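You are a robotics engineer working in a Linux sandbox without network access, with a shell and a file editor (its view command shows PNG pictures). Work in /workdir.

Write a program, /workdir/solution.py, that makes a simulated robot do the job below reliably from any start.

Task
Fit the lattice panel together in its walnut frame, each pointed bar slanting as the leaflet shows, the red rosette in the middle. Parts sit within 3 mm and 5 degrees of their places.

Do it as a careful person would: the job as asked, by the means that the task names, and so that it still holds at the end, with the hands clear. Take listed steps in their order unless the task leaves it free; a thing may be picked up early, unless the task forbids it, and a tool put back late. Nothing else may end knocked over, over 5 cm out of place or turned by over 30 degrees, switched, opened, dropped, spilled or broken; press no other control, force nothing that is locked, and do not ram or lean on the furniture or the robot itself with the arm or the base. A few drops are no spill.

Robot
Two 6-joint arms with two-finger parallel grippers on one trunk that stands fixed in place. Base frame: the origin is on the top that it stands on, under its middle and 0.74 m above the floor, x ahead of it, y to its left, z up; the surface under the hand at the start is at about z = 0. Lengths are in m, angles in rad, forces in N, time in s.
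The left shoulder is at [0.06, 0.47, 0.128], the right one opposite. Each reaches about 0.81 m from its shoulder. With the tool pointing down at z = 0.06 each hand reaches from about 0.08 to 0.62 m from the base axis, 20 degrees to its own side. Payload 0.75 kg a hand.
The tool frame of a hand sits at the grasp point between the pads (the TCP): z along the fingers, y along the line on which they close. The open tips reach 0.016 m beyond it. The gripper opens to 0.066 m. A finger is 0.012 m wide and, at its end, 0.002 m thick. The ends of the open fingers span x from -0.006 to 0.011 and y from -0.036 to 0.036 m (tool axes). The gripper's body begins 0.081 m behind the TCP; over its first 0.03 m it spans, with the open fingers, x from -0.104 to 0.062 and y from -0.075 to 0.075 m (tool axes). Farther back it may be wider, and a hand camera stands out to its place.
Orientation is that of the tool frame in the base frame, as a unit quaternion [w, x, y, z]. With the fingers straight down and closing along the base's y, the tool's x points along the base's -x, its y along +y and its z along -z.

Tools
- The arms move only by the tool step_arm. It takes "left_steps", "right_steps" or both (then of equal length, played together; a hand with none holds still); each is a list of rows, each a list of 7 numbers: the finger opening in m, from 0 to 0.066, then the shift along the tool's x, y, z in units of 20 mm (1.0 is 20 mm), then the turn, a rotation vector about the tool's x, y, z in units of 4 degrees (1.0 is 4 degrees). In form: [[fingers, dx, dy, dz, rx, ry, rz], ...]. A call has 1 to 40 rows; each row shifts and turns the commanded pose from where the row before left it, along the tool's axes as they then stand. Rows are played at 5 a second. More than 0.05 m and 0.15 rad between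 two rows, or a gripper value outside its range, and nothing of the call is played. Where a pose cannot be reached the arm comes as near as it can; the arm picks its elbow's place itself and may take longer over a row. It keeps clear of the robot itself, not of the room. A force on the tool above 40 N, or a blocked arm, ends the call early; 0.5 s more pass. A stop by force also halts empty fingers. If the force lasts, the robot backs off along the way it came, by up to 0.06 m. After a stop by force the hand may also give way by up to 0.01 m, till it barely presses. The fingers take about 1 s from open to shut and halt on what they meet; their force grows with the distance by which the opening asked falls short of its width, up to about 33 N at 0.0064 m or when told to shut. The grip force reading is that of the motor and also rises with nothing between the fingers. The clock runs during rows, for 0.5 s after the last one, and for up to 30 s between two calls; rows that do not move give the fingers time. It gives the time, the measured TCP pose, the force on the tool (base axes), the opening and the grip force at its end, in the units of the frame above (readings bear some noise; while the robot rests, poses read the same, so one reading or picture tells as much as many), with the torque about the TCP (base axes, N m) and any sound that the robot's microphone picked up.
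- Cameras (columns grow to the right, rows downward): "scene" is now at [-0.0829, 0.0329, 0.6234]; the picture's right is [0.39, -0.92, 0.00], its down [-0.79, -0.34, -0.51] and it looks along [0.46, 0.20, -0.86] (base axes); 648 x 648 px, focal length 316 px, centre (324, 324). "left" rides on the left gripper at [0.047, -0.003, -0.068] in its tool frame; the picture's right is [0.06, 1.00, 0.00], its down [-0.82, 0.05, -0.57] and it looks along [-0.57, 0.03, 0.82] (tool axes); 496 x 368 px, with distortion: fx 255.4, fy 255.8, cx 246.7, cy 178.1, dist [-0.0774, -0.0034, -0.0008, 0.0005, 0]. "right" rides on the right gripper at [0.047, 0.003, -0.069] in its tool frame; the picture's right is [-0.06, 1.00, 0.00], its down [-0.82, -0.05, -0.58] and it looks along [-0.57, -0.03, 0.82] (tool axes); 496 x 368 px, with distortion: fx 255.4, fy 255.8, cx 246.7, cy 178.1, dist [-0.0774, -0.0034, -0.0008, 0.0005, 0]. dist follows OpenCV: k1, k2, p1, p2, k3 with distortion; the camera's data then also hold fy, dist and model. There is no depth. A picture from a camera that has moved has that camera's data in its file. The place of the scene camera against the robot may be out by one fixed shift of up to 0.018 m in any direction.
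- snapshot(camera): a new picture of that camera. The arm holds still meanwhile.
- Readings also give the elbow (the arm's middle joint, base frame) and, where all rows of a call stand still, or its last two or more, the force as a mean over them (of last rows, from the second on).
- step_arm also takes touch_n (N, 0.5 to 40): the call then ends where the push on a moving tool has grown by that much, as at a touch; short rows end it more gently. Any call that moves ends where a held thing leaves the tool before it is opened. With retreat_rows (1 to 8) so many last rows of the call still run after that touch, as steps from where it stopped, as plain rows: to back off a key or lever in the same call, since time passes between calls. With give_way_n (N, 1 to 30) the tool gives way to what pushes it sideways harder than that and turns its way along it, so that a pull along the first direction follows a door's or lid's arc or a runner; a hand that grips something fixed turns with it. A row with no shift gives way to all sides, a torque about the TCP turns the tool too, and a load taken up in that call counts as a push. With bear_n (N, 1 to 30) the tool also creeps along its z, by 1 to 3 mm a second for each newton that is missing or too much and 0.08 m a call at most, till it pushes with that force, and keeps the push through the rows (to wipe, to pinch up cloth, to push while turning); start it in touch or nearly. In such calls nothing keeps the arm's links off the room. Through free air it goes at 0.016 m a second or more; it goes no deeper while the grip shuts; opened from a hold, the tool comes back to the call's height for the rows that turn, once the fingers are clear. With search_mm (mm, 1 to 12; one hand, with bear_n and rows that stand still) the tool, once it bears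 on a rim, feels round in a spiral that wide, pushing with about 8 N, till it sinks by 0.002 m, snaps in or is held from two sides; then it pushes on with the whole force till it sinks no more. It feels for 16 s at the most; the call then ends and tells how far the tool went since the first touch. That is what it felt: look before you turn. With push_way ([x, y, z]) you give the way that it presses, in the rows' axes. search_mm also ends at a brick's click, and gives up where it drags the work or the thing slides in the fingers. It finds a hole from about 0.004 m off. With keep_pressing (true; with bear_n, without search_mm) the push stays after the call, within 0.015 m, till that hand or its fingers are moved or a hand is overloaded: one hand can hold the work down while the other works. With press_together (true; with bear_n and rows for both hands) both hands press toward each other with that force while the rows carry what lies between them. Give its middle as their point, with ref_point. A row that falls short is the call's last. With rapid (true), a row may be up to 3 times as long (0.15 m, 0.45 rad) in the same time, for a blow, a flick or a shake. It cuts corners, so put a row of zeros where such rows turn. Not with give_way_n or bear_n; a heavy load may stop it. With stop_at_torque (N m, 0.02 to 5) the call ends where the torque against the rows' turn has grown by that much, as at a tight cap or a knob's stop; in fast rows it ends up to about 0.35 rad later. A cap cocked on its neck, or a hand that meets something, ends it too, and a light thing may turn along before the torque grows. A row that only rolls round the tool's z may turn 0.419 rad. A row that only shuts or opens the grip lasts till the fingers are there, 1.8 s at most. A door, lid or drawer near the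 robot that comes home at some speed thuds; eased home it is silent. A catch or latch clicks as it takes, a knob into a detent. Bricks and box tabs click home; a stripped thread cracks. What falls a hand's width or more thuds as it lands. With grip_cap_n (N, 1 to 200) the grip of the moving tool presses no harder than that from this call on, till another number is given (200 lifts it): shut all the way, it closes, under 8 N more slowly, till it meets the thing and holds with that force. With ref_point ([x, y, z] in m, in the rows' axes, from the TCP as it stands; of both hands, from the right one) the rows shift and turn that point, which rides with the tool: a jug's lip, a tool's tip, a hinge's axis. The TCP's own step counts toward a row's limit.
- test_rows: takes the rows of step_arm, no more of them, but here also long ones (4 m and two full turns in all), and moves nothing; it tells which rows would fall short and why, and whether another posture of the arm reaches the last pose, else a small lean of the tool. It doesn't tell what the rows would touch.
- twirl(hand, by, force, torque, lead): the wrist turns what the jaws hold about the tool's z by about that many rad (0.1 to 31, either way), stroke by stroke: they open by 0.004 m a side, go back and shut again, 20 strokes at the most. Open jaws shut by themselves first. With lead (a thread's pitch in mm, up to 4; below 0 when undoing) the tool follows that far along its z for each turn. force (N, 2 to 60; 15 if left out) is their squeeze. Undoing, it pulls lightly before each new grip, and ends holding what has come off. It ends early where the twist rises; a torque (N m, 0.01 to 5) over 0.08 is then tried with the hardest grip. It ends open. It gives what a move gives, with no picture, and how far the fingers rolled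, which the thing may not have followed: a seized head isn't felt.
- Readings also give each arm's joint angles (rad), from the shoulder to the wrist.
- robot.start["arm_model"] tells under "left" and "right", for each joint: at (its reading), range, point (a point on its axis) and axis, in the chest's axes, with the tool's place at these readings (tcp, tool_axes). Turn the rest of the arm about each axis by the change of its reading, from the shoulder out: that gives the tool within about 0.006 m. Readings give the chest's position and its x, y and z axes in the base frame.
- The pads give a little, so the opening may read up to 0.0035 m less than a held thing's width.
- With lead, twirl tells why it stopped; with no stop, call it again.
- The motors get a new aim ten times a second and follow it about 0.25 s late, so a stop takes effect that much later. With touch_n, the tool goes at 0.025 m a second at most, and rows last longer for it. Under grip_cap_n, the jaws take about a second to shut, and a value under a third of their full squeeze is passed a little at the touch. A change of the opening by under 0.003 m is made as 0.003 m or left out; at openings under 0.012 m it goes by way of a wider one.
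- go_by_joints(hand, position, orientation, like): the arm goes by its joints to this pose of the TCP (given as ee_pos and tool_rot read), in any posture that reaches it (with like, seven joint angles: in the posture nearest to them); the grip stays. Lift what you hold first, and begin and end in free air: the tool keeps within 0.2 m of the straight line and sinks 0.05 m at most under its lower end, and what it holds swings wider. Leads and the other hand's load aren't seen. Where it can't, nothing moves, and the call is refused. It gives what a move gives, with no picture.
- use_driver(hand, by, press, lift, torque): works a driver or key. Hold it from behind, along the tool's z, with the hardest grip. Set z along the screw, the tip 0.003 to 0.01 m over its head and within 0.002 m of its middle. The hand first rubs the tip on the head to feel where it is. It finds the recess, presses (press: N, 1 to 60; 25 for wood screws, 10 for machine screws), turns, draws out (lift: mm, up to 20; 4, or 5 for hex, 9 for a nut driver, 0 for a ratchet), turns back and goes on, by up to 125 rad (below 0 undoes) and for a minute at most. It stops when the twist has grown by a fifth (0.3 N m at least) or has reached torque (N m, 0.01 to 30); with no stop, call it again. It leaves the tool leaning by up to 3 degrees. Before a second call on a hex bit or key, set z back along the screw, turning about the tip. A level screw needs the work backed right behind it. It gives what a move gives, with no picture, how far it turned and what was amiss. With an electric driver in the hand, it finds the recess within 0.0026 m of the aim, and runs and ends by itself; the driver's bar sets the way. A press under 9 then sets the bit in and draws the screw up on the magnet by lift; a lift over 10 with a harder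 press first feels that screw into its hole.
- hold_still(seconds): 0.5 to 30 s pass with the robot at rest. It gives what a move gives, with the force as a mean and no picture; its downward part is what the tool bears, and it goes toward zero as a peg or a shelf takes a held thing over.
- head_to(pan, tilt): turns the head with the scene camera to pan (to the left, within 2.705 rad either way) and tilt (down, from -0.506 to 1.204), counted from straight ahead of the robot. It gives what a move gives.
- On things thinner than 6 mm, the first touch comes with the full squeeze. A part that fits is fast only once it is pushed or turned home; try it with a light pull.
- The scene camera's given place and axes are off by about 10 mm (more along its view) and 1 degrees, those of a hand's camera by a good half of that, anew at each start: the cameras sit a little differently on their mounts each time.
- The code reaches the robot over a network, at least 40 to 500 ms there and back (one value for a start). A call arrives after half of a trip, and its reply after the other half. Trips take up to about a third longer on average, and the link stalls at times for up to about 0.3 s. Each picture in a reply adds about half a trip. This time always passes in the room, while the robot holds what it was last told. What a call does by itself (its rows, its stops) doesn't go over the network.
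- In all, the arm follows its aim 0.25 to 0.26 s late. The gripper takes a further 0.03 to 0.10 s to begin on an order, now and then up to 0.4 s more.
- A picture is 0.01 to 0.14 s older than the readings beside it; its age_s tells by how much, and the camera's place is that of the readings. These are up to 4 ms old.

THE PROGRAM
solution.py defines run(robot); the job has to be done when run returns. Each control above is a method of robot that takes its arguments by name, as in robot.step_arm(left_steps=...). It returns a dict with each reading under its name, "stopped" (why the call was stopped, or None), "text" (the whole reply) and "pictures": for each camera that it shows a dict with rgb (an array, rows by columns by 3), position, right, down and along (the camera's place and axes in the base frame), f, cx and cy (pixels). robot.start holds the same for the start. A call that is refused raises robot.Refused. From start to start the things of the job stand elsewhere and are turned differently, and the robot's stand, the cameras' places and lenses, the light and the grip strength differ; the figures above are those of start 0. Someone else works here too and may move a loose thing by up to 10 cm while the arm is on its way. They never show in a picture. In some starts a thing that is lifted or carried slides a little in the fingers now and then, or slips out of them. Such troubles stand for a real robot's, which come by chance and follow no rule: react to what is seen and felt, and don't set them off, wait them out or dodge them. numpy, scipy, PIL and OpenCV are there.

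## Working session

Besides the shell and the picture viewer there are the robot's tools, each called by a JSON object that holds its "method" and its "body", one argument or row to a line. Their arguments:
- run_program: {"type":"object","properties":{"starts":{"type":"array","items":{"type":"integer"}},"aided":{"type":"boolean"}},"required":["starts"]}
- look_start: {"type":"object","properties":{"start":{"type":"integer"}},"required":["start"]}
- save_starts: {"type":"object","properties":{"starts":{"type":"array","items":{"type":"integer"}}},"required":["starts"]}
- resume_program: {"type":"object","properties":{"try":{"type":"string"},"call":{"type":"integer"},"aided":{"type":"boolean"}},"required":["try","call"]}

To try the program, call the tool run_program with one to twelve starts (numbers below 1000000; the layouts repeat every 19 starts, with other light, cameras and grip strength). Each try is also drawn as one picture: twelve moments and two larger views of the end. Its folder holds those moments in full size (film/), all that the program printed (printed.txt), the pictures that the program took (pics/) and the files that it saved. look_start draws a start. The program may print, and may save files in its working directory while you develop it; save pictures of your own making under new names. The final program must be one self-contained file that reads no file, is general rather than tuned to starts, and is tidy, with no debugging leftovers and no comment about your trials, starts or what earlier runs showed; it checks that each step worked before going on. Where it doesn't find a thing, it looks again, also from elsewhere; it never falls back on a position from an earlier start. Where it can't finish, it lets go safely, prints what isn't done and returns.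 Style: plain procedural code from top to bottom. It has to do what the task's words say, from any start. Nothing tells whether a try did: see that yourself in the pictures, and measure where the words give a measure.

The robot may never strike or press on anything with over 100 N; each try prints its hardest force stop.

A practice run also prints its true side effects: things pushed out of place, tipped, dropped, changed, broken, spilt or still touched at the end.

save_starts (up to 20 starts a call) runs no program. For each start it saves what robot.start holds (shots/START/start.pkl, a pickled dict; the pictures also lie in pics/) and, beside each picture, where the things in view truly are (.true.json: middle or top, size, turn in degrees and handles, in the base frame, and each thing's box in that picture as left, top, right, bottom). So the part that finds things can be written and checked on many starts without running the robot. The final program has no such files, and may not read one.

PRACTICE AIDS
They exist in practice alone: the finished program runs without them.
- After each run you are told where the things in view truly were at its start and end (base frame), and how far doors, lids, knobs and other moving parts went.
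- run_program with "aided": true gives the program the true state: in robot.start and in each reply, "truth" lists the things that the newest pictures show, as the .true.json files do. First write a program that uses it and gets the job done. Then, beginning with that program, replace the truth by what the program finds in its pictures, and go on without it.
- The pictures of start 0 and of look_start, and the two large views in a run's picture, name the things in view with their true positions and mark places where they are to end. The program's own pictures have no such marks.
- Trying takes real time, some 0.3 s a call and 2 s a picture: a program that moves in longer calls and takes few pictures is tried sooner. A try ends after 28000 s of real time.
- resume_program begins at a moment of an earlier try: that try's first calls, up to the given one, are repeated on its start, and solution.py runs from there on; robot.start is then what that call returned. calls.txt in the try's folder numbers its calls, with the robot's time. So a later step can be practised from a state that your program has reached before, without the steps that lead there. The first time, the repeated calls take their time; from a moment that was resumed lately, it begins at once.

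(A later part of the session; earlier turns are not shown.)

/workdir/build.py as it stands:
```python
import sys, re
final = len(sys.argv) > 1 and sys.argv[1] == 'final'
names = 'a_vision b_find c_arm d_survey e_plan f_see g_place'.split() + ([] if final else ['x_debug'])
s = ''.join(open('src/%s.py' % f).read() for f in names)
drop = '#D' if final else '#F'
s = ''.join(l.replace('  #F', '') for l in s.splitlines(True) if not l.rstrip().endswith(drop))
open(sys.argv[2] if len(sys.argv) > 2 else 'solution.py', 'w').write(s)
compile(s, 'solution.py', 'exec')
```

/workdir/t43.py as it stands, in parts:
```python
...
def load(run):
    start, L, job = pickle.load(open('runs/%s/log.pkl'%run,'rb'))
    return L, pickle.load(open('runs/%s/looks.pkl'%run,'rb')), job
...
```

```bash
cd /workdir; cat src/e_plan.py src/f_see.py
```

```text
# ---------------------------------------------------------------- choosing grasps

PITCHES = np.radians([0, 12, -12, 23, -23, 33, -33])
ROLLS = np.radians([0, 10, -10, 20, -20])
# per sort: where the fingertips take hold, along it and above its middle, their opening, and its tilt on entering the frame
HOLDS = dict(strip=(0.07, -0.004, 0.026, 0.06), bar=(0, -0.004, 0.026, 0.12), rosette=(0, 0.002, OPEN, 0.17),
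             flat_strip=(0, -0.0035, 0.036, 0), flat_bar=(0.026, -0.0035, 0.036, 0))
# per sort: how far its feet lie from its middle, along it and below it
FEET = dict(strip=(0.0965, 0.009), bar=(0.039, 0.009), rosette=(0.0195, 0.013))
TIP = placed([0.0035, 0, 0.016])


def grasp(sort, pitch, roll=0.0):
    """The tool's pose in a part's own axes; the camera is over the part's +x end."""
    along, height, opening, _ = HOLDS[sort]
    height += 0.005 * abs(np.sin(pitch)) + (0.5 if sort == 'rosette' else 0.25) * opening * abs(np.sin(roll))
    return placed([along, 0, height], turn([roll, 0, 0]) @ turn([0, pitch, 0]) @ DOWN) @ inv(TIP)


def is_flat(part):
    return part['kind'].startswith('flat')


def headings(sort, T, ways):
    """The poses that are the same as T for a part of this sort; a round one is given in so many ways."""
    n = ways if sort == 'rosette' else 2
    return np.array([T @ flat(0, 0, 0, 2 * np.pi * k / n) for k in range(n)])


def panel_height(job, P):
    """How high the frame and the parts in it stand at each of these points."""
    origin = np.r_[job['frame'][:2, 3], 3.0]
    down = P.reshape(-1, 3) - origin
    down /= np.linalg.norm(down, axis=1)[:, None]
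    return np.maximum(origin[2] + down[:, 2] * cast(panel(job, job['frame']), origin, down)[0], 0).reshape(P.shape[:-1])


def picking(job, arm, part):
    """The strain of picking a part up, for each pitch of the tool; and the best heading and roll for each."""
    sort = SORT[part['kind']]
    poses = headings(sort, part['T'], 16)
    rolls = ROLLS[:1] if sort == 'rosette' else ROLLS
    Ts = poses[:, None, None] @ np.array([[grasp(sort, pitch, roll) for pitch in PITCHES] for roll in rolls])
    span = HOLDS[sort][2] / 2
    room = free_room(job, carried(Ts, [(x, y, 0.005) for x in (-0.005, 0.012) for y in (-span - 0.005, span + 0.005)]), part).min(-1)
    tips = carried(Ts, [(x, y, 0.016) for x in (-0.003, 0.009) for y in (-span - 0.003, -span, span, span + 0.003)])
    blocked = (panel_height(job, tips) - tips[..., 2]).max(-1)
    cost = strain(job, arm, Ts) + 8 * np.abs(rolls)[:, None] + np.clip(0.004 - room, 0, 0.012) / 0.001 + np.maximum(blocked, 0) / 0.002
    cost += 0.1 * (3 - (Ts[..., :3, :3] * tool(arm)[:3, :3]).sum((-1, -2)))
    cost = cost.reshape(-1, len(PITCHES)) + np.where((PITCHES < 0) & is_flat(part), np.inf, 0)
    return cost.min(0), [(poses[k // len(rolls)], rolls[k % len(rolls)]) for k in cost.argmin(0)]


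def entering(job, arm, place, grasps):
    """The strain of fitting a part into its place, by heading and grasp; and the headings."""
    sort = SORT[place['kind']]
    poses = headings(sort, place['T'], 4)
    stages = np.array([leaning(sort, -0.002, 0, 0.018, 0, 0), leaning(sort, 0.002, 0, 0, HOLDS[sort][3], 0)])
    return strain(job, arm, (job['frame'] @ poses)[None, :, None] @ stages[:, None, None] @ grasps).max(0), poses


def leaning(sort, back, side, sink, tilt, swing):
    """A part's pose against its seat: the foot of its leading end drawn back, aside and sunk below the strips' tops,
    and the rest tilted up and swung about that foot."""
    length, half = FEET[sort]
    return placed([length - back, side, 0.018 - half - sink], turn([0, 0, swing]) @ turn([0, tilt, 0])) @ placed([-length, 0, half])


def resting_spots(job, part):
    """Poses on the free table where a part could be set down to be gripped anew, and the strain for lack of room at each."""
    sort = SORT[part['kind']]
    _, length, width, height = OUTLINES[sort]
    along = HOLDS[sort][0]
    spots = np.array([flat(x, y, height / 2, yaw) for x in np.arange(0.13, 0.5, 0.025) for y in np.arange(-0.3, 0.31, 0.025)
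                      for yaw in np.arange(6) * np.pi / 6])
    reach = 0.036 if sort == 'rosette' else 0.018
    P = carried(spots, [(x, 0, 0) for x in np.linspace(-length, length, 9)] + [(x, y, 0) for x in (-along, along) for y in (-reach, reach)])
    room = np.min([free_room(job, P, part), easel_distance(job['easels'], P) - 0.01, on_map(job['clutter'], P)], axis=0).min(-1)
    return spots[room > 0.012], np.maximum(0.03 - room[room > 0.012], 0) / 0.005


def handing_on(job, part, place, arm, grasps):
    """For each grasp, the least strain of setting the part down where some arm can take it on to the place, and that pose."""
    sort = SORT[part['kind']]
    spots, cramped = resting_spots(job, part)
    if not len(spots):
        return np.full(len(grasps), np.inf), [None] * len(grasps)
    spots = np.stack([spots, spots @ flat(0, 0, 0, np.pi)])
    later = np.array([grasp(sort, pitch) for pitch in PITCHES])
    onward = np.full(spots.shape[1], 1000.0)
    for other in job['arms'].values():
        fitting = entering(job, other, place, later)[0].min(0) + 4 * np.abs(PITCHES)
        onward = np.minimum(onward, (strain(job, other, spots[:, :, None] @ later).min(0) + fitting).min(-1))
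    cost = (strain(job, arm, spots[:, :, None] @ grasps) + (onward + cramped)[:, None]).reshape(-1, len(grasps))
    return cost.min(0), spots.reshape(-1, 4, 4)[cost.argmin(0)]


def on_frame(job, part):
    length = OUTLINES[SORT[part['kind']]][1]
    return footprint_distance('frame', job['frame'], apply(part['T'], [(x, 0, 0) for x in (-length, 0, length)])).min() < -0.005


def next_move(job, places):
    """Which loose part to take next, with which arm and pitch, and for which of the places; None if no part can be reached.
    A part that lies on the frame comes first, and one that lies on its side last."""
    kind = places[0]['kind']
    parts = [p for p in job['parts'] if p['kind'] in (kind, SORT[kind], 'flat_' + SORT[kind]) and p['misses'] < 6]
    parts = [p for p in parts if on_frame(job, p)][:1] or [p for p in parts if not is_flat(p)] or parts
    arms = list(job['arms'].values())
    if not parts:
        return None
    grasps = np.array([grasp(SORT[kind], pitch) for pitch in PITCHES])
    picks = np.array([[picking(job, arm, part)[0] + 4 * np.abs(PITCHES) + 0.5 * arm['parked'] + 5 * part['misses']
                       for arm in arms] for part in parts])
    fits = np.array([[entering(job, arm, place, grasps)[0].min(0) for arm in arms] for place in places])
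    direct = picks[:, None] + fits[None]
    cost = np.minimum(direct.min((2, 3)), 12 + np.minimum(picks.min((1, 2))[:, None] + fits.min((1, 2)), 1000))
    for i, j in sorted(zip(*linear_sum_assignment(cost)), key=lambda pair: cost[pair]):
        ways, place = picks[i] if is_flat(parts[i]) else direct[i, j], places[j]
        if ways.min() > cost[i, j]:
            relayed = np.array([pick + handing_on(job, parts[i], place, arm, grasps)[0] for pick, arm in zip(picks[i], arms)])
            if relayed.min() + 4 < ways.min():
                ways = relayed
        if ways.min() < 1000:
            a, p = np.unravel_index(ways.argmin(), ways.shape)
            note('move', parts[i]['kind'], parts[i]['T'][:3, 3] * 1e3, '->', place['T'][:2, 3] * 1e3, arms[a]['hand'], 'pitch %.0f' % np.degrees(PITCHES[p]), 'cost %.1f direct %.1f' % (ways.min(), direct[i, j].min()))  #D
            return dict(part=parts[i], arm=arms[a], pitch=p, place=place, direct=ways.min() == direct[i, j].min())
    return None


# ---------------------------------------------------------------- looking closely

PAD = np.array([0.003, 0, 0.010])
# how far a part may be from where it is expected: just gripped, held, slid in the fingers, seated, let go, standing, fallen
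FRESH = np.array([0.0015, 0.0015, 0.001, 0.015, 0.01, 0.012])
STEADY = np.array([0.0004, 0.0002, 0.0002, 0.002, 0.015, 0.002])
SLID = np.array([0.004, 0.0005, 0.004, 0.005, 0.08, 0.005])
SEATED = np.array([0.0004, 0.0004, 0.0002, 0.01, 0.002, 0.004])
RELEASED = np.array([0.0007, 0.0007, 0.003, 0.02, 0.03, 0.01])
STANDING = np.array([0.008, 0.004, 0.003, 0.012, 0.012, 0.06])
FALLEN = np.array([0.008, 0.005, 0.005, 0.15, 0.12, 0.08])
SLIDES = [(0, 0), (0, -0.07), (0, 0.07), (0.005, 0), (0, -0.15), (0, 0.15), (0.01, 0)] + [(0, a * s) for a in (0.25, 0.4, 0.6, 0.85) for s in (-1, 1)]


def panel(job, T):
    """The frame at T and the parts in it, as bodies to be fitted."""
    return [dict(shape=SHAPES['frame'], T=T, sigma=np.array([0.004, 0.004, 0.002, 0.006, 0.006, 0.02]))] + [
        dict(shape=SHAPES[p['kind']], T=T @ p['T'], sigma=SEATED, rides=True, place=p) for p in job['places'] if p['done']]


def fixed(bodies):
    return [dict(shape=b['shape'], T=b['T']) for b in bodies]


def see_panel(job, view, others=()):
    """Fits the frame and the parts in it to the view, from its last pose or from anywhere near it. The bodies, or None."""
    best, support = None, 0
    for attempt in range(3):
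        near = level(job['seen'], job['seen'][2, 3])
        if attempt == 2:
            for _, T in find_things(view, 'frame', near[:2, 3], 0.11, 0.003, 0.2)[:1]:
                near = T @ quarter_turn(T, near)
        bodies = panel(job, near)
        e = fit([view], bodies + fixed(others), (24, 16, 10, 6, 3, 2) if attempt else (12, 6, 3, 2))  #D
        fit([view], bodies + fixed(others), (24, 16, 10, 6, 3, 2) if attempt else (12, 6, 3, 2))  #F
        share = sum(b['met'] for b in bodies) / (sum(b['shown'] for b in bodies) + 3)
        if attempt == 0:  #D
            DBG['panel'] = e, '%.2f %.0f' % (share, sum(b['met'] for b in bodies))  #D
        if share > support and bodies[0]['met'] > 10:
            best, support = bodies, share
            DBG['panel'] = e, '%.2f %.0f' % (share, sum(b['met'] for b in bodies)) + '*' * attempt  #D
        if support > 0.72:
            break
    if support < 0.55:
        note('NO PANEL', DBG['panel'][1])  #D
        save('nopanel', view, DBG['panel'][0])  #D
        return None
    job['seen'] = best[0]['T']
    if np.linalg.norm(job['seen'][:2, 3] - job['frame'][:2, 3]) > 0.015:
        note('FRAME MOVED', mm(gap(job['frame'], job['seen'])))  #D
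        job['home'] = job['seen'][:2, 3]
    job['frame'] = level(job['seen'])
    return best


def fitted(views, kind, T, sigma, others=(), held=False):
    """A part of this kind, fitted to the views from the pose T on."""
    body = dict(shape=SHAPES[kind], kind=kind, T=T, sigma=sigma * [1, 1, 1, 1, 1, kind != 'rosette'], held=held)
    body['e'] = fit(views, [body, *others], (6, 3, 2) if sigma is RELEASED else (12, 6, 3, 2, 2))  #D
    fit(views, [body, *others], (6, 3, 2) if sigma is RELEASED else (12, 6, 3, 2, 2))  #F
    return body


def merit(body):
    return body['met'] / (body['shown'] + 4)


def seated(view, bodies, place):
    """The vote of a view of the panel on a place: 1 if a part sits there, -1 if none does, -3 if one stands proud, 0 if it can't tell."""
    seat = bodies[0]['T'] @ place['T']
    body = fitted([view], place['kind'], seat, RELEASED, fixed(b for b in bodies if b.get('place') is not place))
    if body['shown'] < 7:
        DBG['seated'].append('.')  #D
        return 0
    off, length = twist_of(inv(seat) @ body['T']), FEET[SORT[place['kind']]][0]
    ends = np.array([[0, 0, 1, 0, -length, 0], [0, 0, 1, 0, length, 0]])
    proud = (ends @ off - 2 * np.sqrt(np.diag(ends @ body['cov'] @ ends.T))).max()
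    DBG['seated'].append('%.2f/%.0f/%.1f' % (body['support'], body['shown'], proud * 1e3) if body['support'] > 0.4 else '-')  #D
    if body['support'] < 0.4 or np.abs(off[:2]).max() > 0.003:
        return -1
    return 0 if body['support'] < 0.58 else -3 if proud > 0.0023 else 1


def loose_only(view, family, known):
    """The view with everything taken for the mat but the fingers and this family's material away from the known parts."""
    blank = np.zeros_like(view['fingers'])
    for part in known:
        if FAMILY[part['kind']] == family:
            uv = np.clip(pixels(view, apply(part['T'], SHAPES[part['kind']]['points'])), -2000, 2000)
            cv2.fillConvexPoly(blank, cv2.convexHull(uv.astype(np.int32)), 1)
    kept, own = np.zeros_like(view['likely']), OUTLINES[family][0]
    kept[..., own] = view['likely'][..., own] * (1 - blank)[..., None]
    kept[..., BLACK] = view['likely'][..., BLACK]
    kept[..., MAT] = (view['likely'] - kept).sum(-1)
    return dict(view, likely=kept)


def buried(job, body):
    """True if a fitted part would lie inside the panel, the table or a leaflet."""
    spine = apply(body['T'], np.linspace(-0.8, 0.8, 9)[:, None] * [OUTLINES[SORT[body['kind']]][1], 0, 0])
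    return ((spine[:, 2] < panel_height(job, spine)) | (easel_distance(job['easels'], spine) < 0)).mean() > 0.3


def find_fallen(job, views, family, near, half, but=None):
    """The best fit to a hand's views of an unlisted part that stands or lies, level or aslant, on the table or on the panel;
    None if there is none."""
    length = OUTLINES[family][1]
    known, bodies = [p for p in job['parts'] if p is not but], []
    if footprint_distance('frame', job['frame'], np.r_[near, 0]) < length + half:
        seen = [see_panel(job, view) for view in views]
        views = [dict(view, T=job['seen'] @ inv(b[0]['T']) @ view['T']) if b else view for view, b in zip(views, seen)]
        known += [dict(kind=p['kind'], T=job['seen'] @ p['T']) for p in job['places'] if p['done']]
        bodies = fixed(panel(job, job['seen']))
    bare, fits = [loose_only(view, family, known) for view in views], []
    leans = [(0, 0.01 / length), (0, -0.01 / length), (0.4, 0), (-0.4, 0)]
    for kind in sorted({family, 'flat_' + family} & SHAPES.keys()):
        guesses = [T for view in bare for base in np.arange(5) * 0.008 for _, T in find_things(view, kind, near, half, 0.002, 0.2, base)[:1]]
        level_fits = sorted((fitted(views, kind, T, FALLEN, bodies) for T in guesses), key=merit)
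        fits += level_fits + [fitted(views, kind, b['T'] @ twist([0, 0, 0, *lean, 0]), FALLEN, bodies) for b in level_fits[-2:] for lean in leans]
    best = max((body for body in fits if not buried(job, body)), key=merit, default=None)
    if best:  #D
        note('fallen', best['kind'], best['T'][:3, 3] * 1e3, 'yaw %.0f' % np.degrees(yaw_of(best['T'])), 'lean', np.degrees(turn_of(level(best['T'])[:3, :3].T @ best['T'][:3, :3]))[:2], 'support %.2f met %.0f' % (best['support'], best['met']), 'n', DBG['n'] + 1, true_part(family, best['T']))  #D
    for k, view in enumerate(views):  #D
        save('fallen', view, best and best['e'] and {key: x[best['e']['view'] == k] for key, x in best['e'].items()})  #D
    return best if best and best['support'] > 0.62 and best['met'] > 16 else None


def notch_side(view, T):
    """Above 0 if a strip's notches are on top, below 0 if they are underneath: how much darker it is there than next to them."""
    near = np.sign(apply(inv(T), view['T'][:3, 3])[1])
    xs = np.array([-0.032, 0.032])[:, None] + np.r_[-0.003:0.003:5j, -0.015, -0.012, 0.012, 0.015]
    darker = []
    for y, z in ((-0.002, 0.009), (0.004, -0.005)):
        uv = pixels(view, apply(T, np.stack(np.broadcast_arrays(xs, near * y, z), -1)))
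        light = np.log(sample(view['rgb'], uv)[..., 0] + 8)
        in_sight = (sample(1 - view['fingers'][..., None], uv) > 0).all((1, 2))
        darker.append((np.minimum(light[:, 5:7].mean(1), light[:, 7:].mean(1)) - light[:, :5].mean(1))[in_sight].max(initial=0))
    note('notch %.2f %.2f' % tuple(darker), [t['tilt'] for t in truth('maple') if np.linalg.norm(t['centre'][:2] - T[:2, 3]) < 0.02])  #D
    return darker[0] - darker[1]


def locate(job, arm, part, half, enough):
    """Looks at a loose part from close by and corrects its pose and kind; if the fit has not enough support,
    it looks from a second place too. False if the part isn't there."""
    view = look(job, arm)
    sort, family, near = SORT[part['kind']], FAMILY[part['kind']], part['T'][:2, 3]
    found = [T for _, T in find_things(view, sort, near, half, 0.0015, 0.4) if footprint_distance('frame', job['frame'], T[:3, 3]) > 0]
    before = job['seen']
    bodies = fixed(see_panel(job, view) or []) if on_frame(job, part) else []
    fits = []
    for T in sorted(found, key=lambda T: np.linalg.norm(T[:2, 3] - near))[:2] + [job['seen'] @ inv(before) @ part['T']]:
        shifts = (0, 0.006, -0.006) if family == 'strip' else (0,)
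        body = max((fitted([view], part['kind'], T @ placed([x, 0, 0]), STANDING, bodies) for x in shifts), key=merit)
        note('locate', part['kind'], mm(gap(part['T'], body['T'])), 'support %.2f met %.0f' % (body['support'], body['met']))  #D
        save('locate', view, body['e'])  #D
        if body['support'] > 0.6 and body['met'] > 8 and not buried(job, body):
            fits.append(body)
            if body['support'] > 0.8:
                break
    best = max(fits, key=merit, default=None)
    if best is None or best['support'] < enough:
        stands = np.array([tool(arm) @ placed([-0.03, y, 0]) for y in (0.045, -0.045)])
        aside = np.abs([apply(inv(T), part['T'][:3, 3])[1] for T in stands])
        glide(job, arm, [stands[(strain(job, arm, stands) + aside / 0.01).argmin()]], OPEN)
        other = find_fallen(job, [view, look(job, arm)], family, near, max(half, 0.03), part)
        best = other if other and (best is None or merit(other) > merit(best) + 0.05) else best
    if best is None:
        return False
    part['T'] = level(best['T'], best['T'][2, 3]) if best['T'][2, 2] > np.cos(0.04) else best['T']
    if SORT[best['kind']] != sort:
        part['kind'] = best['kind']
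    side = notch_side(view, best['T']) if part['kind'] == 'strip' else 0
    if abs(side) > 0.25:
        part['kind'] = 'lower' if side > 0 else 'upper'
    return True


def held_body(arm, held, sigma):
    return dict(shape=SHAPES[arm['kind']], T=tool(arm) @ held, held=True, pivot=apply(inv(held), PAD),
                sigma=sigma * [1, 1, 1, 1, 1, arm['kind'] != 'rosette'])


def see_held(arm, view, sigma, others=()):
    """Fits the held part to the view, also where it has slid or swung in the fingers, and takes note. False if it isn't seen."""
    best = held_body(arm, arm['held'], sigma)
    e = fit([view], [best, *others], (5, 3, 2) if sigma is STEADY else (16, 8, 4, 2, 2))  #D
    fit([view], [best, *others], (5, 3, 2) if sigma is STEADY else (16, 8, 4, 2, 2))  #F
    first = best['support']  #D
    usual, needed = arm['support'] if sigma is STEADY else 0.85, best['support'] + 0.05
    for down, swing_by in SLIDES:
        if best['support'] > (usual - 0.05 if abs(swing_by) < 0.2 else 0.65):
            break
        body = held_body(arm, placed(PAD + [0, 0, down], turn([0, swing_by, 0])) @ placed(-PAD) @ arm['held'], SLID)
        e2 = fit([view], [body, *others], (12, 6, 3, 2))  #D
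        fit([view], [body, *others], (12, 6, 3, 2))  #F
        if body['support'] > max(best['support'], needed) and body['met'] > 8:
            best = body
            e = e2  #D
    DBG['held'] = e, 'slid %s %.2f %.2f %.0f' % (mm(twist_of(inv(tool(arm) @ arm['held']) @ best['T'])), first, best['support'], best['met'])  #D
    if best['support'] < 0.45:
        return False
    arm.update(held=inv(tool(arm)) @ best['T'], support=max(best['support'], usual - 0.03 if sigma is STEADY else 0))
    arm['load'] = apply(arm['held'], SHAPES[arm['kind']]['points'][::25])
    return True


def inspect(job):
    """Looks at the panel from three sides and marks the places in which a part sits. Gives the views that showed it."""
    arm = min(job['arms'].values(), key=lambda arm: abs(arm['points'][1, 1] - job['frame'][1, 3]))
    views, votes = [], np.zeros(len(job['places']))
    for bearing in (-1.4, 0, 1.4):
        view = look(job, arm) if travel(job, arm, viewpoint(job, arm, bearing, 0.11, 0.12, 0), OPEN) else None
        bodies = view and see_panel(job, view)
        if bodies:
            views.append(view)
            DBG['seated'] = []  #D
            votes += [seated(view, bodies, place) for place in job['places']]
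            note('inspect', *DBG['seated'])  #D
            save('inspect', view, DBG['panel'][0])  #D
    for place, vote in zip(job['places'], votes):
        place['done'] = vote > 0 or (place['done'] and vote == 0)
    return views


def search(job, family, effort):
    """Looks for parts of this family all over the table and on the panel; with more effort it is less choosy and uses the hands' cameras too."""
    views = survey(job, effort > 1)
    for kind in (family, 'flat_' + family):
        for T in parts_in(job, views, kind, 0.52 - 0.06 * effort) if kind in SHAPES else []:
            if on_map(job['clutter'], table_grid(T[:2, 3], 0.016, 0.016)).min() > -0.015:
                add_part(job, kind, T)
    stray = find_fallen(job, inspect(job), family, job['frame'][:2, 3], 0.14)
    if stray:
        add_part(job, stray['kind'], stray['T'])
    note('search', effort, [(p['kind'], *(p['T'][:3, 3] * 1e3).astype(int).tolist()) for p in job['parts'] if FAMILY[p['kind']] == family], [int(p['done']) for p in job['places']])  #D
```

```bash
cd /workdir; cat src/g_place.py
```

```text
# ---------------------------------------------------------------- picking up and setting down

WIDTHS = dict(strip=(0.004, 0.0105), bar=(0.004, 0.0105), rosette=(0.047, 0.058), flat_strip=(0.014, 0.0205), flat_bar=(0.014, 0.0205))


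def backed(T, distance):
    return T @ placed([0, 0, -distance])


def hold_on(job, move):
    """The tool's pose for gripping the move's part where it now lies; None if it is out of reach."""
    cost, ways = picking(job, move['arm'], move['part'])
    T, roll = ways[move['pitch']]
    return T @ grasp(SORT[move['part']['kind']], PITCHES[move['pitch']], roll) if np.isfinite(cost[move['pitch']]) else None


def holding(arm):
    return arm['opening'] == 0 and WIDTHS[SORT[arm['kind']]][0] < arm['width'] < WIDTHS[SORT[arm['kind']]][1]


def let_go(job, arm, back=0.015):
    grip(job, arm, min(arm['width'] + (0.008 if arm['kind'] == 'rosette' else 0.013), OPEN), 2)
    arm['load'] = NOTHING
    glide(job, arm, [backed(tool(arm), back)], pace=back / 3)
    glide(job, arm, [raised(tool(arm), 0.035)], OPEN)


def approach(job, move):
    """Brings the open hand over the move's part, by sight. The pose for gripping it, or None."""
    arm, part = move['arm'], move['part']
    wanted = part['kind'] if is_flat(part) else move['place']['kind']
    over = backed(hold_on(job, move), 0.06)
    if part['kind'] == 'strip':
        sides = np.array([over @ placed([0, y * (-1) ** part['misses'], 0]) for y in (0.05, -0.05, 0.03, -0.03, 0)])
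        over = sides[(strain(job, arm, sides) + [0, 1, 2, 3, 9]).argmin()]
    if not travel(job, arm, over, OPEN):
        return None
    if not locate(job, arm, part, 0.04, 0.75 if part['misses'] < 2 else 0.95):
        job['parts'] = [p for p in job['parts'] if p is not part]
        return None
    opening = HOLDS[SORT[wanted]][2]
    for looks in range(5):
        if part['kind'] != wanted:
            part['misses'] -= part['kind'] in ('lower', 'upper')
            break
        T = hold_on(job, move)
        if T is None:
            break
        error = gap(tool(arm), backed(T, 0.03))
        if looks and np.linalg.norm(error * [1, 1, 1, 0.1, 0.1, 0.1]) < 0.006:
            return T
        far = np.linalg.norm(error[3:]) > 0.3
        moved = travel(job, arm, backed(T, 0.03), opening) if far else glide(job, arm, [backed(T, 0.03)], opening)
        if not moved or not locate(job, arm, part, 0.012, 0.6):
            break
    return None


def fetch(job, move):
    """Finds the move's part, grips and lifts it. False if it was left where it was."""
    arm, part = move['arm'], move['part']
    part['misses'] += 1
    T = approach(job, move)
    if T is None:
        return False
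    if not glide(job, arm, [backed(T, 0.02), T], pace=0.007) or not (settle(job, arm, T, 0.002, 2) or part['misses'] > 1):
        note('BLOCKED', mm(gap(tool(arm), T)))  #D
        glide(job, arm, [backed(T, 0.04)])
        return False
    note('at grasp', mm(gap(tool(arm), T)), DBG['reply'][arm['hand'] + '_wrist_force'])  #D
    T = tool(arm)
    grip(job, arm, 0.0)
    arm.update(kind=part['kind'], held=inv(grasp(SORT[part['kind']], PITCHES[move['pitch']])))
    note('width %.1f' % (arm['width'] * 1e3))  #D
    if not holding(arm):
        let_go(job, arm)
        return False
    glide(job, arm, [raised(T, 0.03)], pace=0.008)
    view = look(job, arm)
    if holding(arm) and not see_held(arm, view, FRESH):
        note('NOT HELD', arm['width'], DBG.get('held', 'xx')[1])  #D
        save('notheld', view)  #D
        glide(job, arm, [T], pace=0.008)
        let_go(job, arm)
        return False
    note('held', DBG.get('held', 'xx')[1], 'width %.1f' % (arm['width'] * 1e3))  #D
    save('held', view, DBG['held'][0] if holding(arm) else None)  #D
    job['parts'] = [p for p in job['parts'] if p is not part]
    return True


def set_down(job, arm, place):
    """Stands the held part on the free table, within reach for its way to the place. False if it ended anywhere else."""
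    note('SET DOWN')  #D
    see_held(arm, look(job, arm), STEADY)
    for hold in (inv(arm['held']), grasp(SORT[arm['kind']], 0)):
        cost, spots = handing_on(job, arm, place, arm, hold[None])
        T = spots[0] @ hold if np.isfinite(cost[0]) else None
        if T is not None and holding(arm) and travel(job, arm, raised(T, 0.035)) and holding(arm):
            glide(job, arm, [raised(T, 0.006)], pace=0.008)
            glide(job, arm, [raised(T, -0.003)], pace=0.002)
            if holding(arm):
                add_part(job, arm['kind'], spots[0])
                let_go(job, arm)
                return True
    if holding(arm):
        P = apply(tool(arm), arm['load'])
        glide(job, arm, [raised(tool(arm), (panel_height(job, P) - P[:, 2]).max() - 0.003)], pace=0.004)
        let_go(job, arm)
    return False


def meeting(job, giver, taker, sides, hold):
    """Where to hold a part that was picked up from its side so that the other hand can take it upright, from one of these sides:
    its pose, and the turn from that to upright. None if the hands can't meet."""
    best = np.inf, None
    across = taker['points'][1] - giver['points'][1]
    for side in sides:
        upright = flat(0, 0, 0, np.pi) @ twist([0, 0, 0, side * np.pi / 2, 0, 0])
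        poses = np.array([flat(x, y, 0.14, yaw) for x in (0.25, 0.3, 0.35) for y in (0, -0.08, 0.08) for yaw in np.arange(12) * np.pi / 6])
        poses = poses @ twist([0, 0, 0, side * np.pi / 4, 0, 0])
        taking = poses @ upright @ hold
        facing = (poses @ upright)[:, :3, 2] @ across / np.linalg.norm(across)
        cost = strain(job, giver, poses @ inv(giver['held'])) + strain(job, taker, taking) + strain(job, taker, backed(taking, 0.1))
        cost = np.where(facing > 0.5, cost - 10 * facing, np.inf)
        if cost.min() < best[0]:
            best = cost.min(), (poses[cost.argmin()], upright)
    return best[1]


def hand_over(job, giver, kind):
    """Passes a part that was picked up from its side to the other hand, which takes it upright. The arm that has it afterwards."""
    taker = next(arm for arm in job['arms'].values() if arm is not giver)
    hold, sides = grasp(SORT[kind], np.radians(23)), (1, -1)
    if SORT[kind] == 'strip':
        view = look(job, giver)
        notches = [[(x, y, 0.004) for x in (-0.034, -0.032, -0.03, 0.03, 0.032, 0.034)] for y in (0.005, -0.005)]
        light = sample(view['rgb'], pixels(view, apply(tool(giver) @ giver['held'], notches))).mean((1, 2))
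        sides = (1,) if (light[0] < light[1]) == (kind == 'lower') else (-1,)
        note('notches', light, sides)  #D
    plan = meeting(job, giver, taker, sides, hold)
    note('HAND OVER', plan and (plan[0][:3, 3], np.degrees(yaw_of(plan[0]))))  #D
    if plan is None or not travel(job, giver, plan[0] @ inv(giver['held'])) or not holding(giver):
        return giver
    see_held(giver, look(job, giver), STEADY)
    T = tool(giver) @ giver['held'] @ plan[1]
    if not swing(job, taker, backed(T @ hold, 0.1), HOLDS[SORT[kind]][2]):
        return giver
    for distance in (0.06, 0.03, 0.03):
        glide(job, taker, [backed(T @ hold, distance)])
        view = look(job, taker)
        shifts = [(x, y, 0) for x in (0, -0.007, 0.007) for y in (0, -0.007, 0.007)]
        body = max((fitted([view], kind, T @ placed(shift), STANDING * [1, 1, 1.5, 3, 3, 0.6], held=True) for shift in shifts), key=merit)
        note('  offered', mm(twist_of(inv(T) @ body['T'])), 'support %.2f met %.0f' % (body['support'], body['met']), mm(gap(tool(taker), backed(T @ hold, distance))), 'n', DBG['n'] + 1)  #D
        save('offered', view, body['e'])  #D
        if body['support'] < 0.5 or not holding(giver):
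            break
        T = body['T']
    else:
        if glide(job, taker, [backed(T @ hold, 0.02), T @ hold], pace=0.007) and settle(job, taker, T @ hold, 0.002, 2):
            grip(job, taker, 0.0)
            taker.update(kind=kind, held=inv(hold))
            note('  taken', taker['width'], giver['width'])  #D
            if holding(taker):
                let_go(job, giver, 0.08)
                see_held(taker, look(job, taker), FRESH)
                note('  held', DBG['held'][1])  #D
                return taker
            grip(job, taker, HOLDS[SORT[kind]][2], 2)
    glide(job, taker, [backed(tool(taker), 0.08)])
    return giver


# ---------------------------------------------------------------- fitting

# per sort: how far the leading foot is drawn back for entering
BACK = dict(strip=0.002, bar=0.003, rosette=0.003)
# per sort: the tilt that keeps the leading foot in while the trailing one still feels for its place
LAST_TILT = dict(strip=0.035, bar=0.08, rosette=0.06)


def feet(job, arm, seat):
    """How far the leading and the trailing foot of the held part lie from where they belong, in the seat's axes."""
    length, half = FEET[SORT[arm['kind']]]
    points = np.array([[length, 0, -half], [-length, 0, -half]])
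    return apply(inv(job['seen'] @ seat) @ tool(arm) @ arm['held'], points) - points


def watch(job, arm, seat):
    """Looks at the held part and the panel. Gives how far the part's feet are off, or None if either isn't seen."""
    if not holding(arm):
        return None
    view = look(job, arm)
    was = job['seen']  #D
    bodies = see_panel(job, view, [held_body(arm, arm['held'], STEADY)])
    if not see_held(arm, view, STEADY, fixed(bodies or [])) or bodies is None:
        note('NOT SEEN', DBG['held'][1])  #D
        save('lost', view, DBG['held'][0])  #D
        return None
    off = feet(job, arm, seat)
    save('watch', view, DBG['panel'][0], DBG['held'][0])  #D
    note('   feet', off[0] * 1e3, off[1] * 1e3, DBG['held'][1], 'frame', mm(twist_of(inv(was) @ job['seen']))[[0, 1, 2, 5]], DBG['panel'][1], 'n', DBG['n'], true_feet(job, arm, seat))  #D
    return off


def pose_for(job, arm, seat, *lean):
    return job['seen'] @ seat @ leaning(SORT[arm['kind']], *lean) @ inv(arm['held'])


def feel(job, arm, seat, leans, pace=0.002):
    """Takes the held part through these poses against its seat and looks where its feet got to."""
    moved = glide(job, arm, [pose_for(job, arm, seat, *lean) for lean in leans], pace=pace)
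    return watch(job, arm, seat) if moved else None


def sweep(n, cycles):
    """Shares of a way, each with a swing to and fro that dies down at the end."""
    t = np.arange(1, n + 1) / n
    return zip(t, np.sin(2 * np.pi * cycles * t) * np.minimum(1, 3 * (1 - t)))


def lead_in(job, arm, seat):
    """Lowers the tilted part until its leading foot is in. Where its feet then are, or None."""
    sort = SORT[arm['kind']]
    back, tilt = BACK[sort], HOLDS[sort][3]
    note('  hover')  #D
    for _ in range(4):
        off = feel(job, arm, seat, [(back, 0, -0.006, tilt, 0)], 0.008)
        if off is None:
            return None
        if (np.abs(off[0] - [-back, 0, 0.024]) < [0.0015, 0.0015, 0.0035]).all():
            break
    note('  lead')  #D
    if sort == 'strip':
        off = feel(job, arm, seat, [(back, 0, 0.002, tilt, 0)] + [(back, 0.0017 * w, 0.003 + 0.006 * t, tilt + 0.03 * t, 0) for t, w in sweep(24, 2)])
    else:
        off = feel(job, arm, seat, [(back, 0, 0.009, tilt, 0)])
    if off is not None and off[0, 2] > 0.0128:
        note('  lead again')  #D
        off = feel(job, arm, seat, [(back + 0.001, 0.0022 * w, 0.008 + 0.003 * t, tilt + 0.03, 0) for t, w in sweep(20, 2)])
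    return off if off is not None and off[0, 2] < 0.0135 else None


def trail_in(job, arm, seat, off, width, push):
    """Pushes the leading foot home and lowers the trailing one, which feels from side to side. Where the feet then are, or None."""
    sort = SORT[arm['kind']]
    length, tilt = 2 * FEET[sort][0], LAST_TILT[sort]
    sink = np.clip(0.018 - off[0, 2], 0.007, 0.009)
    poised = np.arcsin((sink + 0.003) / length)
    note('  home')  #D
    for extra in (0, 0.0015):
        off = feel(job, arm, seat, [(sink * poised - 0.0022 - extra, 0, sink, poised, 0)], 0.0015)
        if off is None or off[0, 2] > 0.0145:
            return None
        if off[0, 0] > -0.0004 - sink * poised:
            break
    note('  trail')  #D
    side = np.clip(off[0, 1], -0.0005, 0.0005)
    leans = []
    for t, w in sweep(30, 2.5):
        lowered = min(1.4 * t, 1)
        deep, steep = sink + (0.012 - sink) * t, poised + (tilt - poised) * lowered
        leans.append((deep * steep - push, side, deep, steep, width * w / length))
    return feel(job, arm, seat, leans + [(0.016 * tilt - push / 2, side, 0.016, tilt, 0)])


def push_down(job, arm, seat, sink):
    """Levels the part and sinks it, where it now lies between the walls."""
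    middle = np.clip(feet(job, arm, seat).mean(0), -0.0005, 0.0005)
    return glide(job, arm, [pose_for(job, arm, seat, -middle[0], middle[1], sink, 0, 0)], pace=0.002)


def enter(job, arm, seat):
    """One go at putting the held part in, its leading foot first. True if both feet are in."""
    off = lead_in(job, arm, seat)
    for width, push in ((0.0017, 0.002), (0.0025, 0.003), (0.0032, 0.004)):
        if off is None or off[0, 2] > 0.0145:
            return False
        off = trail_in(job, arm, seat, off, width, push)
        if off is not None and off[:, 2].max() < 0.0148:
            note('  down')  #D
            off = watch(job, arm, seat) if push_down(job, arm, seat, 0.015) else None
            if off is not None and off[:, 2].max() < 0.0125:
                return True
    return False


def bring_back(job, arm, seat):
    """The frame creeps as parts are pushed home; draws it back by the part that is now in it."""
    drift = job['frame'][:2, 3] - job['home']
    if np.linalg.norm(drift) > 0.015:
        note('  back', drift * 1e3)  #D
        before = tool(arm)
        glide(job, arm, [placed([*(-drift * 0.012 / np.linalg.norm(drift)), 0]) @ before], pace=0.002)
        job['seen'] = placed([*gap(before, tool(arm))[:2], 0]) @ job['seen']
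        watch(job, arm, seat)


def insert(job, arm, place):
    """Fits the held part into its place, lets go of it and checks that it sits there. If it won't go in, the hand keeps it."""
    sort = SORT[arm['kind']]
    job['seen'], blind = job['frame'], 0
    for attempt in range(6):
        cost, seats = entering(job, arm, place, inv(arm['held'])[None])
        seat = seats[cost.argmin()]
        above = pose_for(job, arm, seat, BACK[sort], 0, -0.022, HOLDS[sort][3], 0)
        far = np.linalg.norm(gap(tool(arm), above) * [1, 1, 0, 0.06, 0.06, 0.06]) > 0.02
        if not np.isfinite(cost.min()) or not holding(arm) or (far and not travel(job, arm, above)):
            return
        if watch(job, arm, seat) is None:
            blind += 1
            if blind > 2 or not holding(arm):
                return
            survey(job)
        elif np.abs(feet(job, arm, seat)[:, :2]).max() < 0.015 and enter(job, arm, seat):
            break
        else:
            note('  RETRY')  #D
            glide(job, arm, [raised(tool(arm), max(0.04 - feet(job, arm, seat)[:, 2].min(), 0))], pace=0.005)
    else:
        return
    bring_back(job, arm, seat)
    bottom = 0.0025 if sort == 'rosette' else 0
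    for extra in (0.0015, 0.005, 0.009):
        off = watch(job, arm, seat) if push_down(job, arm, seat, 0.018 - bottom + extra) else None
        if off is None or off[:, 2].max() < bottom + 0.003:
            break
    note('  release', feet(job, arm, seat)[:, 2] * 1e3)  #D
    let_go(job, arm)
    view = look(job, arm)
    place['done'] = True
    bodies = see_panel(job, view)
    DBG['seated'] = []  #D
    place['done'] = bodies is not None and seated(view, bodies, place) > 0
    save('after', view, DBG['panel'][0])  #D
    note('  after', 'ok' if place['done'] else 'UNSEATED', *DBG['seated'], 'drift', (job['frame'][:2, 3] - job['home']) * 1e3)  #D


# ---------------------------------------------------------------- the job

def bring(job, move):
    """Takes a part one step on: into its place, or to where it can be gripped better. False if it went astray or wouldn't go in."""
    arm, place, jammed = move['arm'], move['place'], False
    if not fetch(job, move):
        return True
    sabotage(job, arm, place)  #D
    if holding(arm) and is_flat(arm):
        arm = hand_over(job, arm, place['kind'])
    elif holding(arm) and move['direct']:
        insert(job, arm, place)
        jammed = holding(arm)
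    place['jams'] += jammed
    safe = place['done'] or (holding(arm) and set_down(job, arm, place))
    arm['load'] = NOTHING
    return safe and not jammed


def assemble(job):
    """Fills the places in the leaflet's order, and ends with a look at the whole panel."""
    effort = 0
    for _ in range(70):
        if all(place['done'] for place in job['places']):
            inspect(job)
        empty = [place for place in job['places'] if not place['done']]
        if not empty or max(place['jams'] for place in empty) > 3:
            return
        kind = empty[0]['kind']
        move = next_move(job, [place for place in empty if place['kind'] == kind])
        if move is None:
            if effort > 3:
                return
            search(job, SORT[kind], effort)
            effort += 1
        elif not bring(job, move):
            note('LOST', move['arm']['width'])  #D
            search(job, SORT[kind], 0)
        elif move['place']['done']:
            effort = 0


def run(robot):
    robot = Spy(robot)  #D
    job = dict(robot=robot, arms={hand: make_arm(robot.start, hand) for hand in ('left', 'right')}, fixes=[np.eye(4)] * len(PANS),
               easels=find_easels([make_view(robot.start['pictures']['scene'])]), places=[], parts=[])
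    DBG['job'] = job  #D
    views = get_bearings(job)
    slants = read_leaflet(job, views) if views else None
    if views is None:
        print('Not done: the walnut frame was not found for certain, so no part was fitted.')
    elif slants is None:
        print('Not done: the leaflet could not be read, so no part was fitted.')
    else:
        job['places'] = list_places(slants)
        take_stock(job, views)
        note('stock', [p['kind'] for p in job['parts']])  #D
        guard(assemble, job)  #D
        assemble(job)  #F
        names = dict(lower='lower strip', upper='upper strip', rosette='rosette', bar='pointed bar')
        missing = [names[place['kind']] for place in job['places'] if not place['done']]
        print('Not done; still not in place: %s.' % ', '.join(missing) if missing else 'The panel is complete.')
    note('done', [int(p['done']) for p in job['places']])  #D
    for arm in job['arms'].values():
        park(job, arm)
    dump(job)  #D
```

```bash
cd /workdir; cat src/x_debug.py; cat brief.py; cat t43.py | head -60
```

```text
import os, pickle, sys, time
np.set_printoptions(precision=1, suppress=True, linewidth=190)
START = int(os.getcwd().split('start')[-1]) if 'start' in os.getcwd() else 0
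LOG = []
DBG = dict(truth=None, time=0, n=0, reply=None, follows=[], lines=[], seated=[], looks=[], drops=0)


def draw(view, *es, s=2):
    im = cv2.resize(view['rgb'].astype(np.uint8), None, fx=s, fy=s, interpolation=cv2.INTER_CUBIC)
    for e in [e for e in es if e is not None]:
        for uv, f, g, h in zip(e['uv'], e['found'], e['good'], e['hidden']):
            cv2.circle(im, tuple(int(round(v)) for v in (uv + 0.5) * s - 0.5), s // 2, (0, 255, 0) if g else (0, 0, 255) if h else (255, 0, 0) if f else (255, 0, 255), -1)
    return im


def note(*a):
    DBG['lines'].append(' '.join(str(x) for x in ("%4.0f" % DBG["time"], *a)))
    if 'start' in os.getcwd():
        open('notes.txt', 'a').write(DBG['lines'][-1] + '\n')
    else:
        print(DBG['lines'][-1])


def save(name, view, *es):
    DBG['n'] += 1
    cv2.imwrite('d%03d_%s.jpg' % (DBG['n'], name), draw(view, *es)[..., ::-1], [cv2.IMWRITE_JPEG_QUALITY, 80])


def guard(f, job):
    import traceback
    try:
        f(job)
    except Exception:
        print('CRASH', traceback.format_exc())


def mm(d):
    return np.r_[np.asarray(d[:3]) * 1e3, np.degrees(d[3:])]


def truth(name):
    return [t for t in DBG['truth'] or [] if name in t['name']]


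class Spy:
    def __init__(self, robot):
        self.robot, self.start, self.Refused = robot, robot.start, robot.Refused
        DBG['truth'] = robot.start.get('truth')

    def __getattr__(self, name):
        def call(**kw):
            r = getattr(self.robot, name)(**kw)
            if r.get('truth'):
                DBG['truth'] = r['truth']
            if 'time' in r:
                DBG['time'] = r['time']
            if name == 'step_arm':
                DBG['reply'] = r
                extra = [l for l in r['text'].split('\n') if not l.startswith(('time', 'left_', 'right_', 'chest', 'head', 'left joints', 'right joints', 'truth', 'stops so far'))]
                if r['stopped'] or extra:
                    note('STOP' if r['stopped'] else 'note', r['stopped'], [x[:200] for x in extra[:3]])
            LOG.append((name, kw, r))
            return r
        return call


def true_feet(job, arm, seat):
    fr = truth('lattice frame')
    ps = truth(dict(strip='maple', bar='oak bar', rosette='rosette')[SORT[arm['kind']]])
    if not fr or not ps:
        return ''
    F = flat(*fr[0]['centre'][:2], 0, np.radians(fr[0]['yaw']))
    F = F @ quarter_turn(F, job['frame'])
    c = (tool(arm) @ arm['held'])[:3, 3]
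    p = min(ps, key=lambda t: np.linalg.norm(t['centre'] - c))
    return 'true %s tilt %s' % (apply(inv(F @ seat), p['centre']) * 1e3, p['tilt'])


def true_part(family, T):
    ps = truth(dict(strip='maple', bar='oak bar', rosette='rosette')[family])
    if not ps:
        return ''
    p = min(ps, key=lambda t: np.linalg.norm(t['centre'] - T[:3, 3]))
    return 'true %s yaw %s tilt %s' % (np.array(p['centre']) * 1e3, p['yaw'], p['tilt'])


RNG = np.random.default_rng(START)


def sabotage(job, arm, place):
    if not 208 <= START < 300 or not holding(arm) or is_flat(arm) or DBG['drops'] >= 4 or RNG.random() > dict(strip=0.3, rosette=0.3, bar=0.25)[SORT[arm['kind']]]:
        return False
    DBG['drops'] += 1
    cost, seats = entering(job, arm, place, inv(arm['held'])[None])
    above = job['frame'] @ seats[cost.argmin()] @ inv(arm['held'])
    mode = RNG.random()
    for _ in range(30):
        T = between(tool(arm), above, RNG.uniform(0, 0.15) if mode < 0.35 else RNG.uniform(0.15, 1)) if mode < 0.75 else placed([*RNG.uniform(-0.03, 0.03, 2), 0]) @ above
        T[2, 3] = RNG.uniform(0.065, 0.085)
        T = T @ twist([0, 0, 0, RNG.choice([0, 0.1, 0.35, -0.35]), 0, RNG.uniform(-0.4, 0.4)])
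        if np.isfinite(strain(job, arm, T[None])[0]):
            travel(job, arm, T)
            break
    grip(job, arm, min(arm['width'] + 0.008, OPEN), 2)
    grip(job, arm, 0.0)
    note('DROP', arm['kind'], (tool(arm) @ arm['held'])[:3, 3] * 1e3, 'frame', job['frame'][:2, 3] * 1e3)
    return True


plain_look = look


def look(job, arm):
    import copy
    view = plain_look(job, arm)
    f = sys._getframe(1)
    DBG['looks'].append(dict(call=len(LOG) - 1, caller=f.f_code.co_name, T=view['T'], tool=tool(arm), time=DBG['time'], n=DBG['n'], seat=f.f_locals.get('seat'),
                             part=copy.deepcopy(f.f_locals.get('part')), arm={k: copy.deepcopy(x) for k, x in arm.items() if k != 'sightings'},
                             job=copy.deepcopy({k: job.get(k) for k in ('frame', 'seen', 'places', 'parts', 'home')})))
    return view


def dump(job):
    if os.environ.get('X') is None and 'start' in os.getcwd():
        job['robot'].head_to(pan=float(np.arctan2(job['frame'][1, 3], job['frame'][0, 3])), tilt=1.0)
        job['robot'].snapshot(camera='scene')
    pickle.dump(DBG['looks'], open('looks.pkl', 'wb'))
    count = lambda w: sum(w in l for l in DBG['lines'])
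    print({w: count(w) for w in ('RETRY', 'lead again', ' trail', 'STOP', 'DROP', 'LOST', 'SET DOWN', 'HAND OVER', 'BLOCKED', 'UNSEATED', 'NOT SEEN', 'NO PANEL', 'NOT HELD', 'FRAME MOVED', 'REFUSED', 'search', ' back') if count(w)}, 'cpu %.0f' % time.process_time())
    pickle.dump((job['robot'].start, LOG, {k: v for k, v in job.items() if k != 'robot'}), open('log.pkl', 'wb'))
    pickle.dump(DBG['follows'], open('follows.pkl', 'wb'))
import sys,re
for l in open(sys.argv[1]):
    l=l.rstrip()
    if not l or 'adjust' in l or 'locate' in l or 'notch' in l or 'width' in l and 'held' not in l or 'at grasp' in l: continue
    m=re.match(r'\s*(\d+)\s+feet (\[.*?\]) (\[.*?\]) slid (\[.*?\]) (\S+) (\S+) \S+ frame (\[.*?\]) (\S+ \S+) n (\d+) ?(.*)',l)
    if m:
        f=lambda s:[float(x) for x in s.strip('[]').split()]
        a,b,sl=f(m[2]),f(m[3]),f(m[4])
        t=re.search(r'\[(.*?)\] tilt (\d+)',m[10])
        print('%s  L %.1f %.1f %.1f  T %.1f %.1f  p %.1f s %s n%s %s'%(m[1],*a,b[1],b[2],sl[4],m[6],m[9],'true '+' '.join(t[1].split())+' '+t[2] if t else ''))
    elif 'after' in l: print(l[:12],l[l.index('drift'):])
    else: print(l[:110])
import pickle, time, sys, copy
exec(open('dev.py').read())
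keep_save=save
save=lambda *a,**k:None
def load(run):
    start, L, job = pickle.load(open('runs/%s/log.pkl'%run,'rb'))
    return L, pickle.load(open('runs/%s/looks.pkl'%run,'rb')), job
def view_of(L,d):
    v = make_view(L[d['call']][2]['pictures'][d['arm']['hand']], d['arm'].get('mat')); v['T'] = d['T']; mask_fingers(v, d['tool'], d['arm']['width']); return v
def truth_at(L,k):
    out={}
    for name,kw,r in L[max(0,k-12):k+1]:
        if r.get('truth'): out=r['truth']
    return out
if __name__=='__main__':
  for run in sys.argv[1:]:
    L, looks, J = load(run)
    k=0; last=None
    while k<len(looks):
        if looks[k]['caller']!='inspect': k+=1; continue
        group=[]
        while k<len(looks) and looks[k]['caller']=='inspect' and len(group)<3: group.append(looks[k]); k+=1
        job=copy.deepcopy(group[0]['job']); job['easels']=J['easels']; DBG['time']=group[0]['time']; DBG['truth']=truth_at(L,group[-1]['call'])
        empty=[p for p in job['places'] if not p['done']]
        if not empty: continue
        fam=SORT[empty[0]['kind']]
        F=job['frame']
        names=dict(strip='maple', bar='oak bar', rosette='rosette')
        st=[t for t in truth(names[fam]) if np.abs(apply(inv(F),t['centre'])[:2]).max()<0.14 and not any(p['done'] and np.linalg.norm(apply(F,p['T'][:3,3])-t['centre'])<0.012 for p in job['places'])]
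        key=(fam,len(empty),str([np.round(np.array(t['centre'])*200) for t in st]))
        if key==last: continue
        last=key
        print(run,fam,len(empty),'TRUE strays',[(np.array(t['centre'])*1e3,t['yaw'],t['tilt']) for t in st])
        t0=time.time()
        b=find_fallen(job,[view_of(L,d) for d in group],fam,job['frame'][:2,3],0.14)
        print('      ->',b is not None,'%.1fs'%(time.time()-t0))
```

```bash
cd /workdir; python3 build.py dbg dev.py; cat > t44.py <<'E'
import pickle,sys,numpy as np
np.set_printoptions(precision=3,suppress=True,linewidth=200)
for run in sys.argv[1:]:
    looks=pickle.load(open('runs/%s/looks.pkl'%run,'rb'))
    print(run,len(looks))
    for h in ('left','right'):
        m=np.array([l['arm']['mat'] for l in looks if l['arm']['hand']==h])
        print(h,'first',m[0],'min',m.min(0),'max',m.max(0))
E
python3 t44.py 021_start308 021_start206 021_start335 021_start323 021_start329 021_start314 021_start212 021_start213 021_start210 021_start208; grep -n "NO PANEL" runs/021_start308/notes.txt | head -5; ls runs/021_start308 | head -50
```

```text
021_start308 78
left first [-0.123 -0.16   5.144] min [-0.147 -0.175  4.107] max [ 0.009 -0.049  5.485]
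right first [-0.134 -0.157  5.021] min [-0.134 -0.157  4.991] max [-0.123 -0.149  5.109]
021_start206 172
left first [ 0.045 -0.255  4.925] min [ 0.031 -0.27   4.161] max [ 0.065 -0.243  5.409]
right first [-0.127 -0.161  4.784] min [-0.14  -0.17   4.657] max [-0.117 -0.155  4.996]
021_start335 165
left first [-0.155 -0.125  4.789] min [-0.163 -0.138  4.486] max [-0.133 -0.111  5.033]
right first [-0.332 -0.037  4.827] min [-0.343 -0.043  4.661] max [-0.33  -0.028  4.936]
021_start323 177
left first [-0.087 -0.148  5.021] min [-0.111 -0.165  4.821] max [-0.063 -0.134  5.212]
right first [-0.159 -0.119  5.272] min [-0.178 -0.132  4.975] max [-0.155 -0.117  5.35 ]
021_start329 177
left first [-0.165 -0.122  4.77 ] min [-0.174 -0.14   4.14 ] max [-0.145 -0.099  4.952]
right first [-0.197 -0.129  4.474] min [-0.204 -0.136  4.474] max [-0.185 -0.117  4.917]
021_start314 227
left first [-0.152 -0.17   4.846] min [-0.171 -0.187  4.266] max [-0.13  -0.146  5.107]
right first [-0.166 -0.139  4.718] min [-0.175 -0.144  4.555] max [-0.144 -0.122  4.927]
021_start212 254
left first [-0.182 -0.119  4.582] min [-0.199 -0.139  4.054] max [-0.169 -0.109  4.797]
right first [-0.161 -0.126  4.885] min [-0.18  -0.14   4.614] max [-0.145 -0.114  5.046]
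021_start213 189
left first [-0.116 -0.168  4.827] min [-0.134 -0.177  4.302] max [-0.102 -0.152  4.994]
right first [-0.12  -0.145  4.7  ] min [-0.125 -0.148  4.566] max [-0.108 -0.138  4.925]
021_start210 235
left first [-0.207 -0.104  4.927] min [-0.218 -0.113  4.599] max [-0.185 -0.084  5.117]
right first [-0.181 -0.137  4.79 ] min [-0.194 -0.14   4.71 ] max [-0.176 -0.13   4.95 ]
021_start208 87
left first [-0.174 -0.115  4.914] min [-0.195 -0.124  4.639] max [-0.16 -0.1   5.21]
right first [-0.134 -0.141  4.597] min [-0.145 -0.144  4.597] max [-0.127 -0.136  4.857]
31: 136 NO PANEL 0.55 48
34: 138 NO PANEL 0.25 26
37: 159 NO PANEL 0.28 31*
40: 179 NO PANEL 0.22 23
61: 264 NO PANEL 0.25 26*
calls.txt
d001_locate.jpg
d002_locate.jpg
d003_held.jpg
d004_watch.jpg
d005_nopanel.jpg
d006_lost.jpg
d007_nopanel.jpg
d008_lost.jpg
d009_nopanel.jpg
d010_lost.jpg
d011_nopanel.jpg
d012_lost.jpg
d013_inspect.jpg
d014_inspect.jpg
d015_inspect.jpg
d016_fallen.jpg
d017_fallen.jpg
d018_fallen.jpg
d019_locate.jpg
d020_locate.jpg
d021_fallen.jpg
d022_fallen.jpg
d023_locate.jpg
d024_held.jpg
d025_nopanel.jpg
d026_lost.jpg
d027_nopanel.jpg
d028_lost.jpg
d029_nopanel.jpg
d030_lost.jpg
d031_inspect.jpg
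d032_inspect.jpg
d033_inspect.jpg
d034_fallen.jpg
d035_fallen.jpg
d036_fallen.jpg
d037_locate.jpg
d038_locate.jpg
d039_fallen.jpg
d040_fallen.jpg
d041_locate.jpg
d042_held.jpg
d043_nopanel.jpg
d044_lost.jpg
d045_nopanel.jpg
d046_lost.jpg
d047_nopanel.jpg
d048_lost.jpg
d049_inspect.jpg
```

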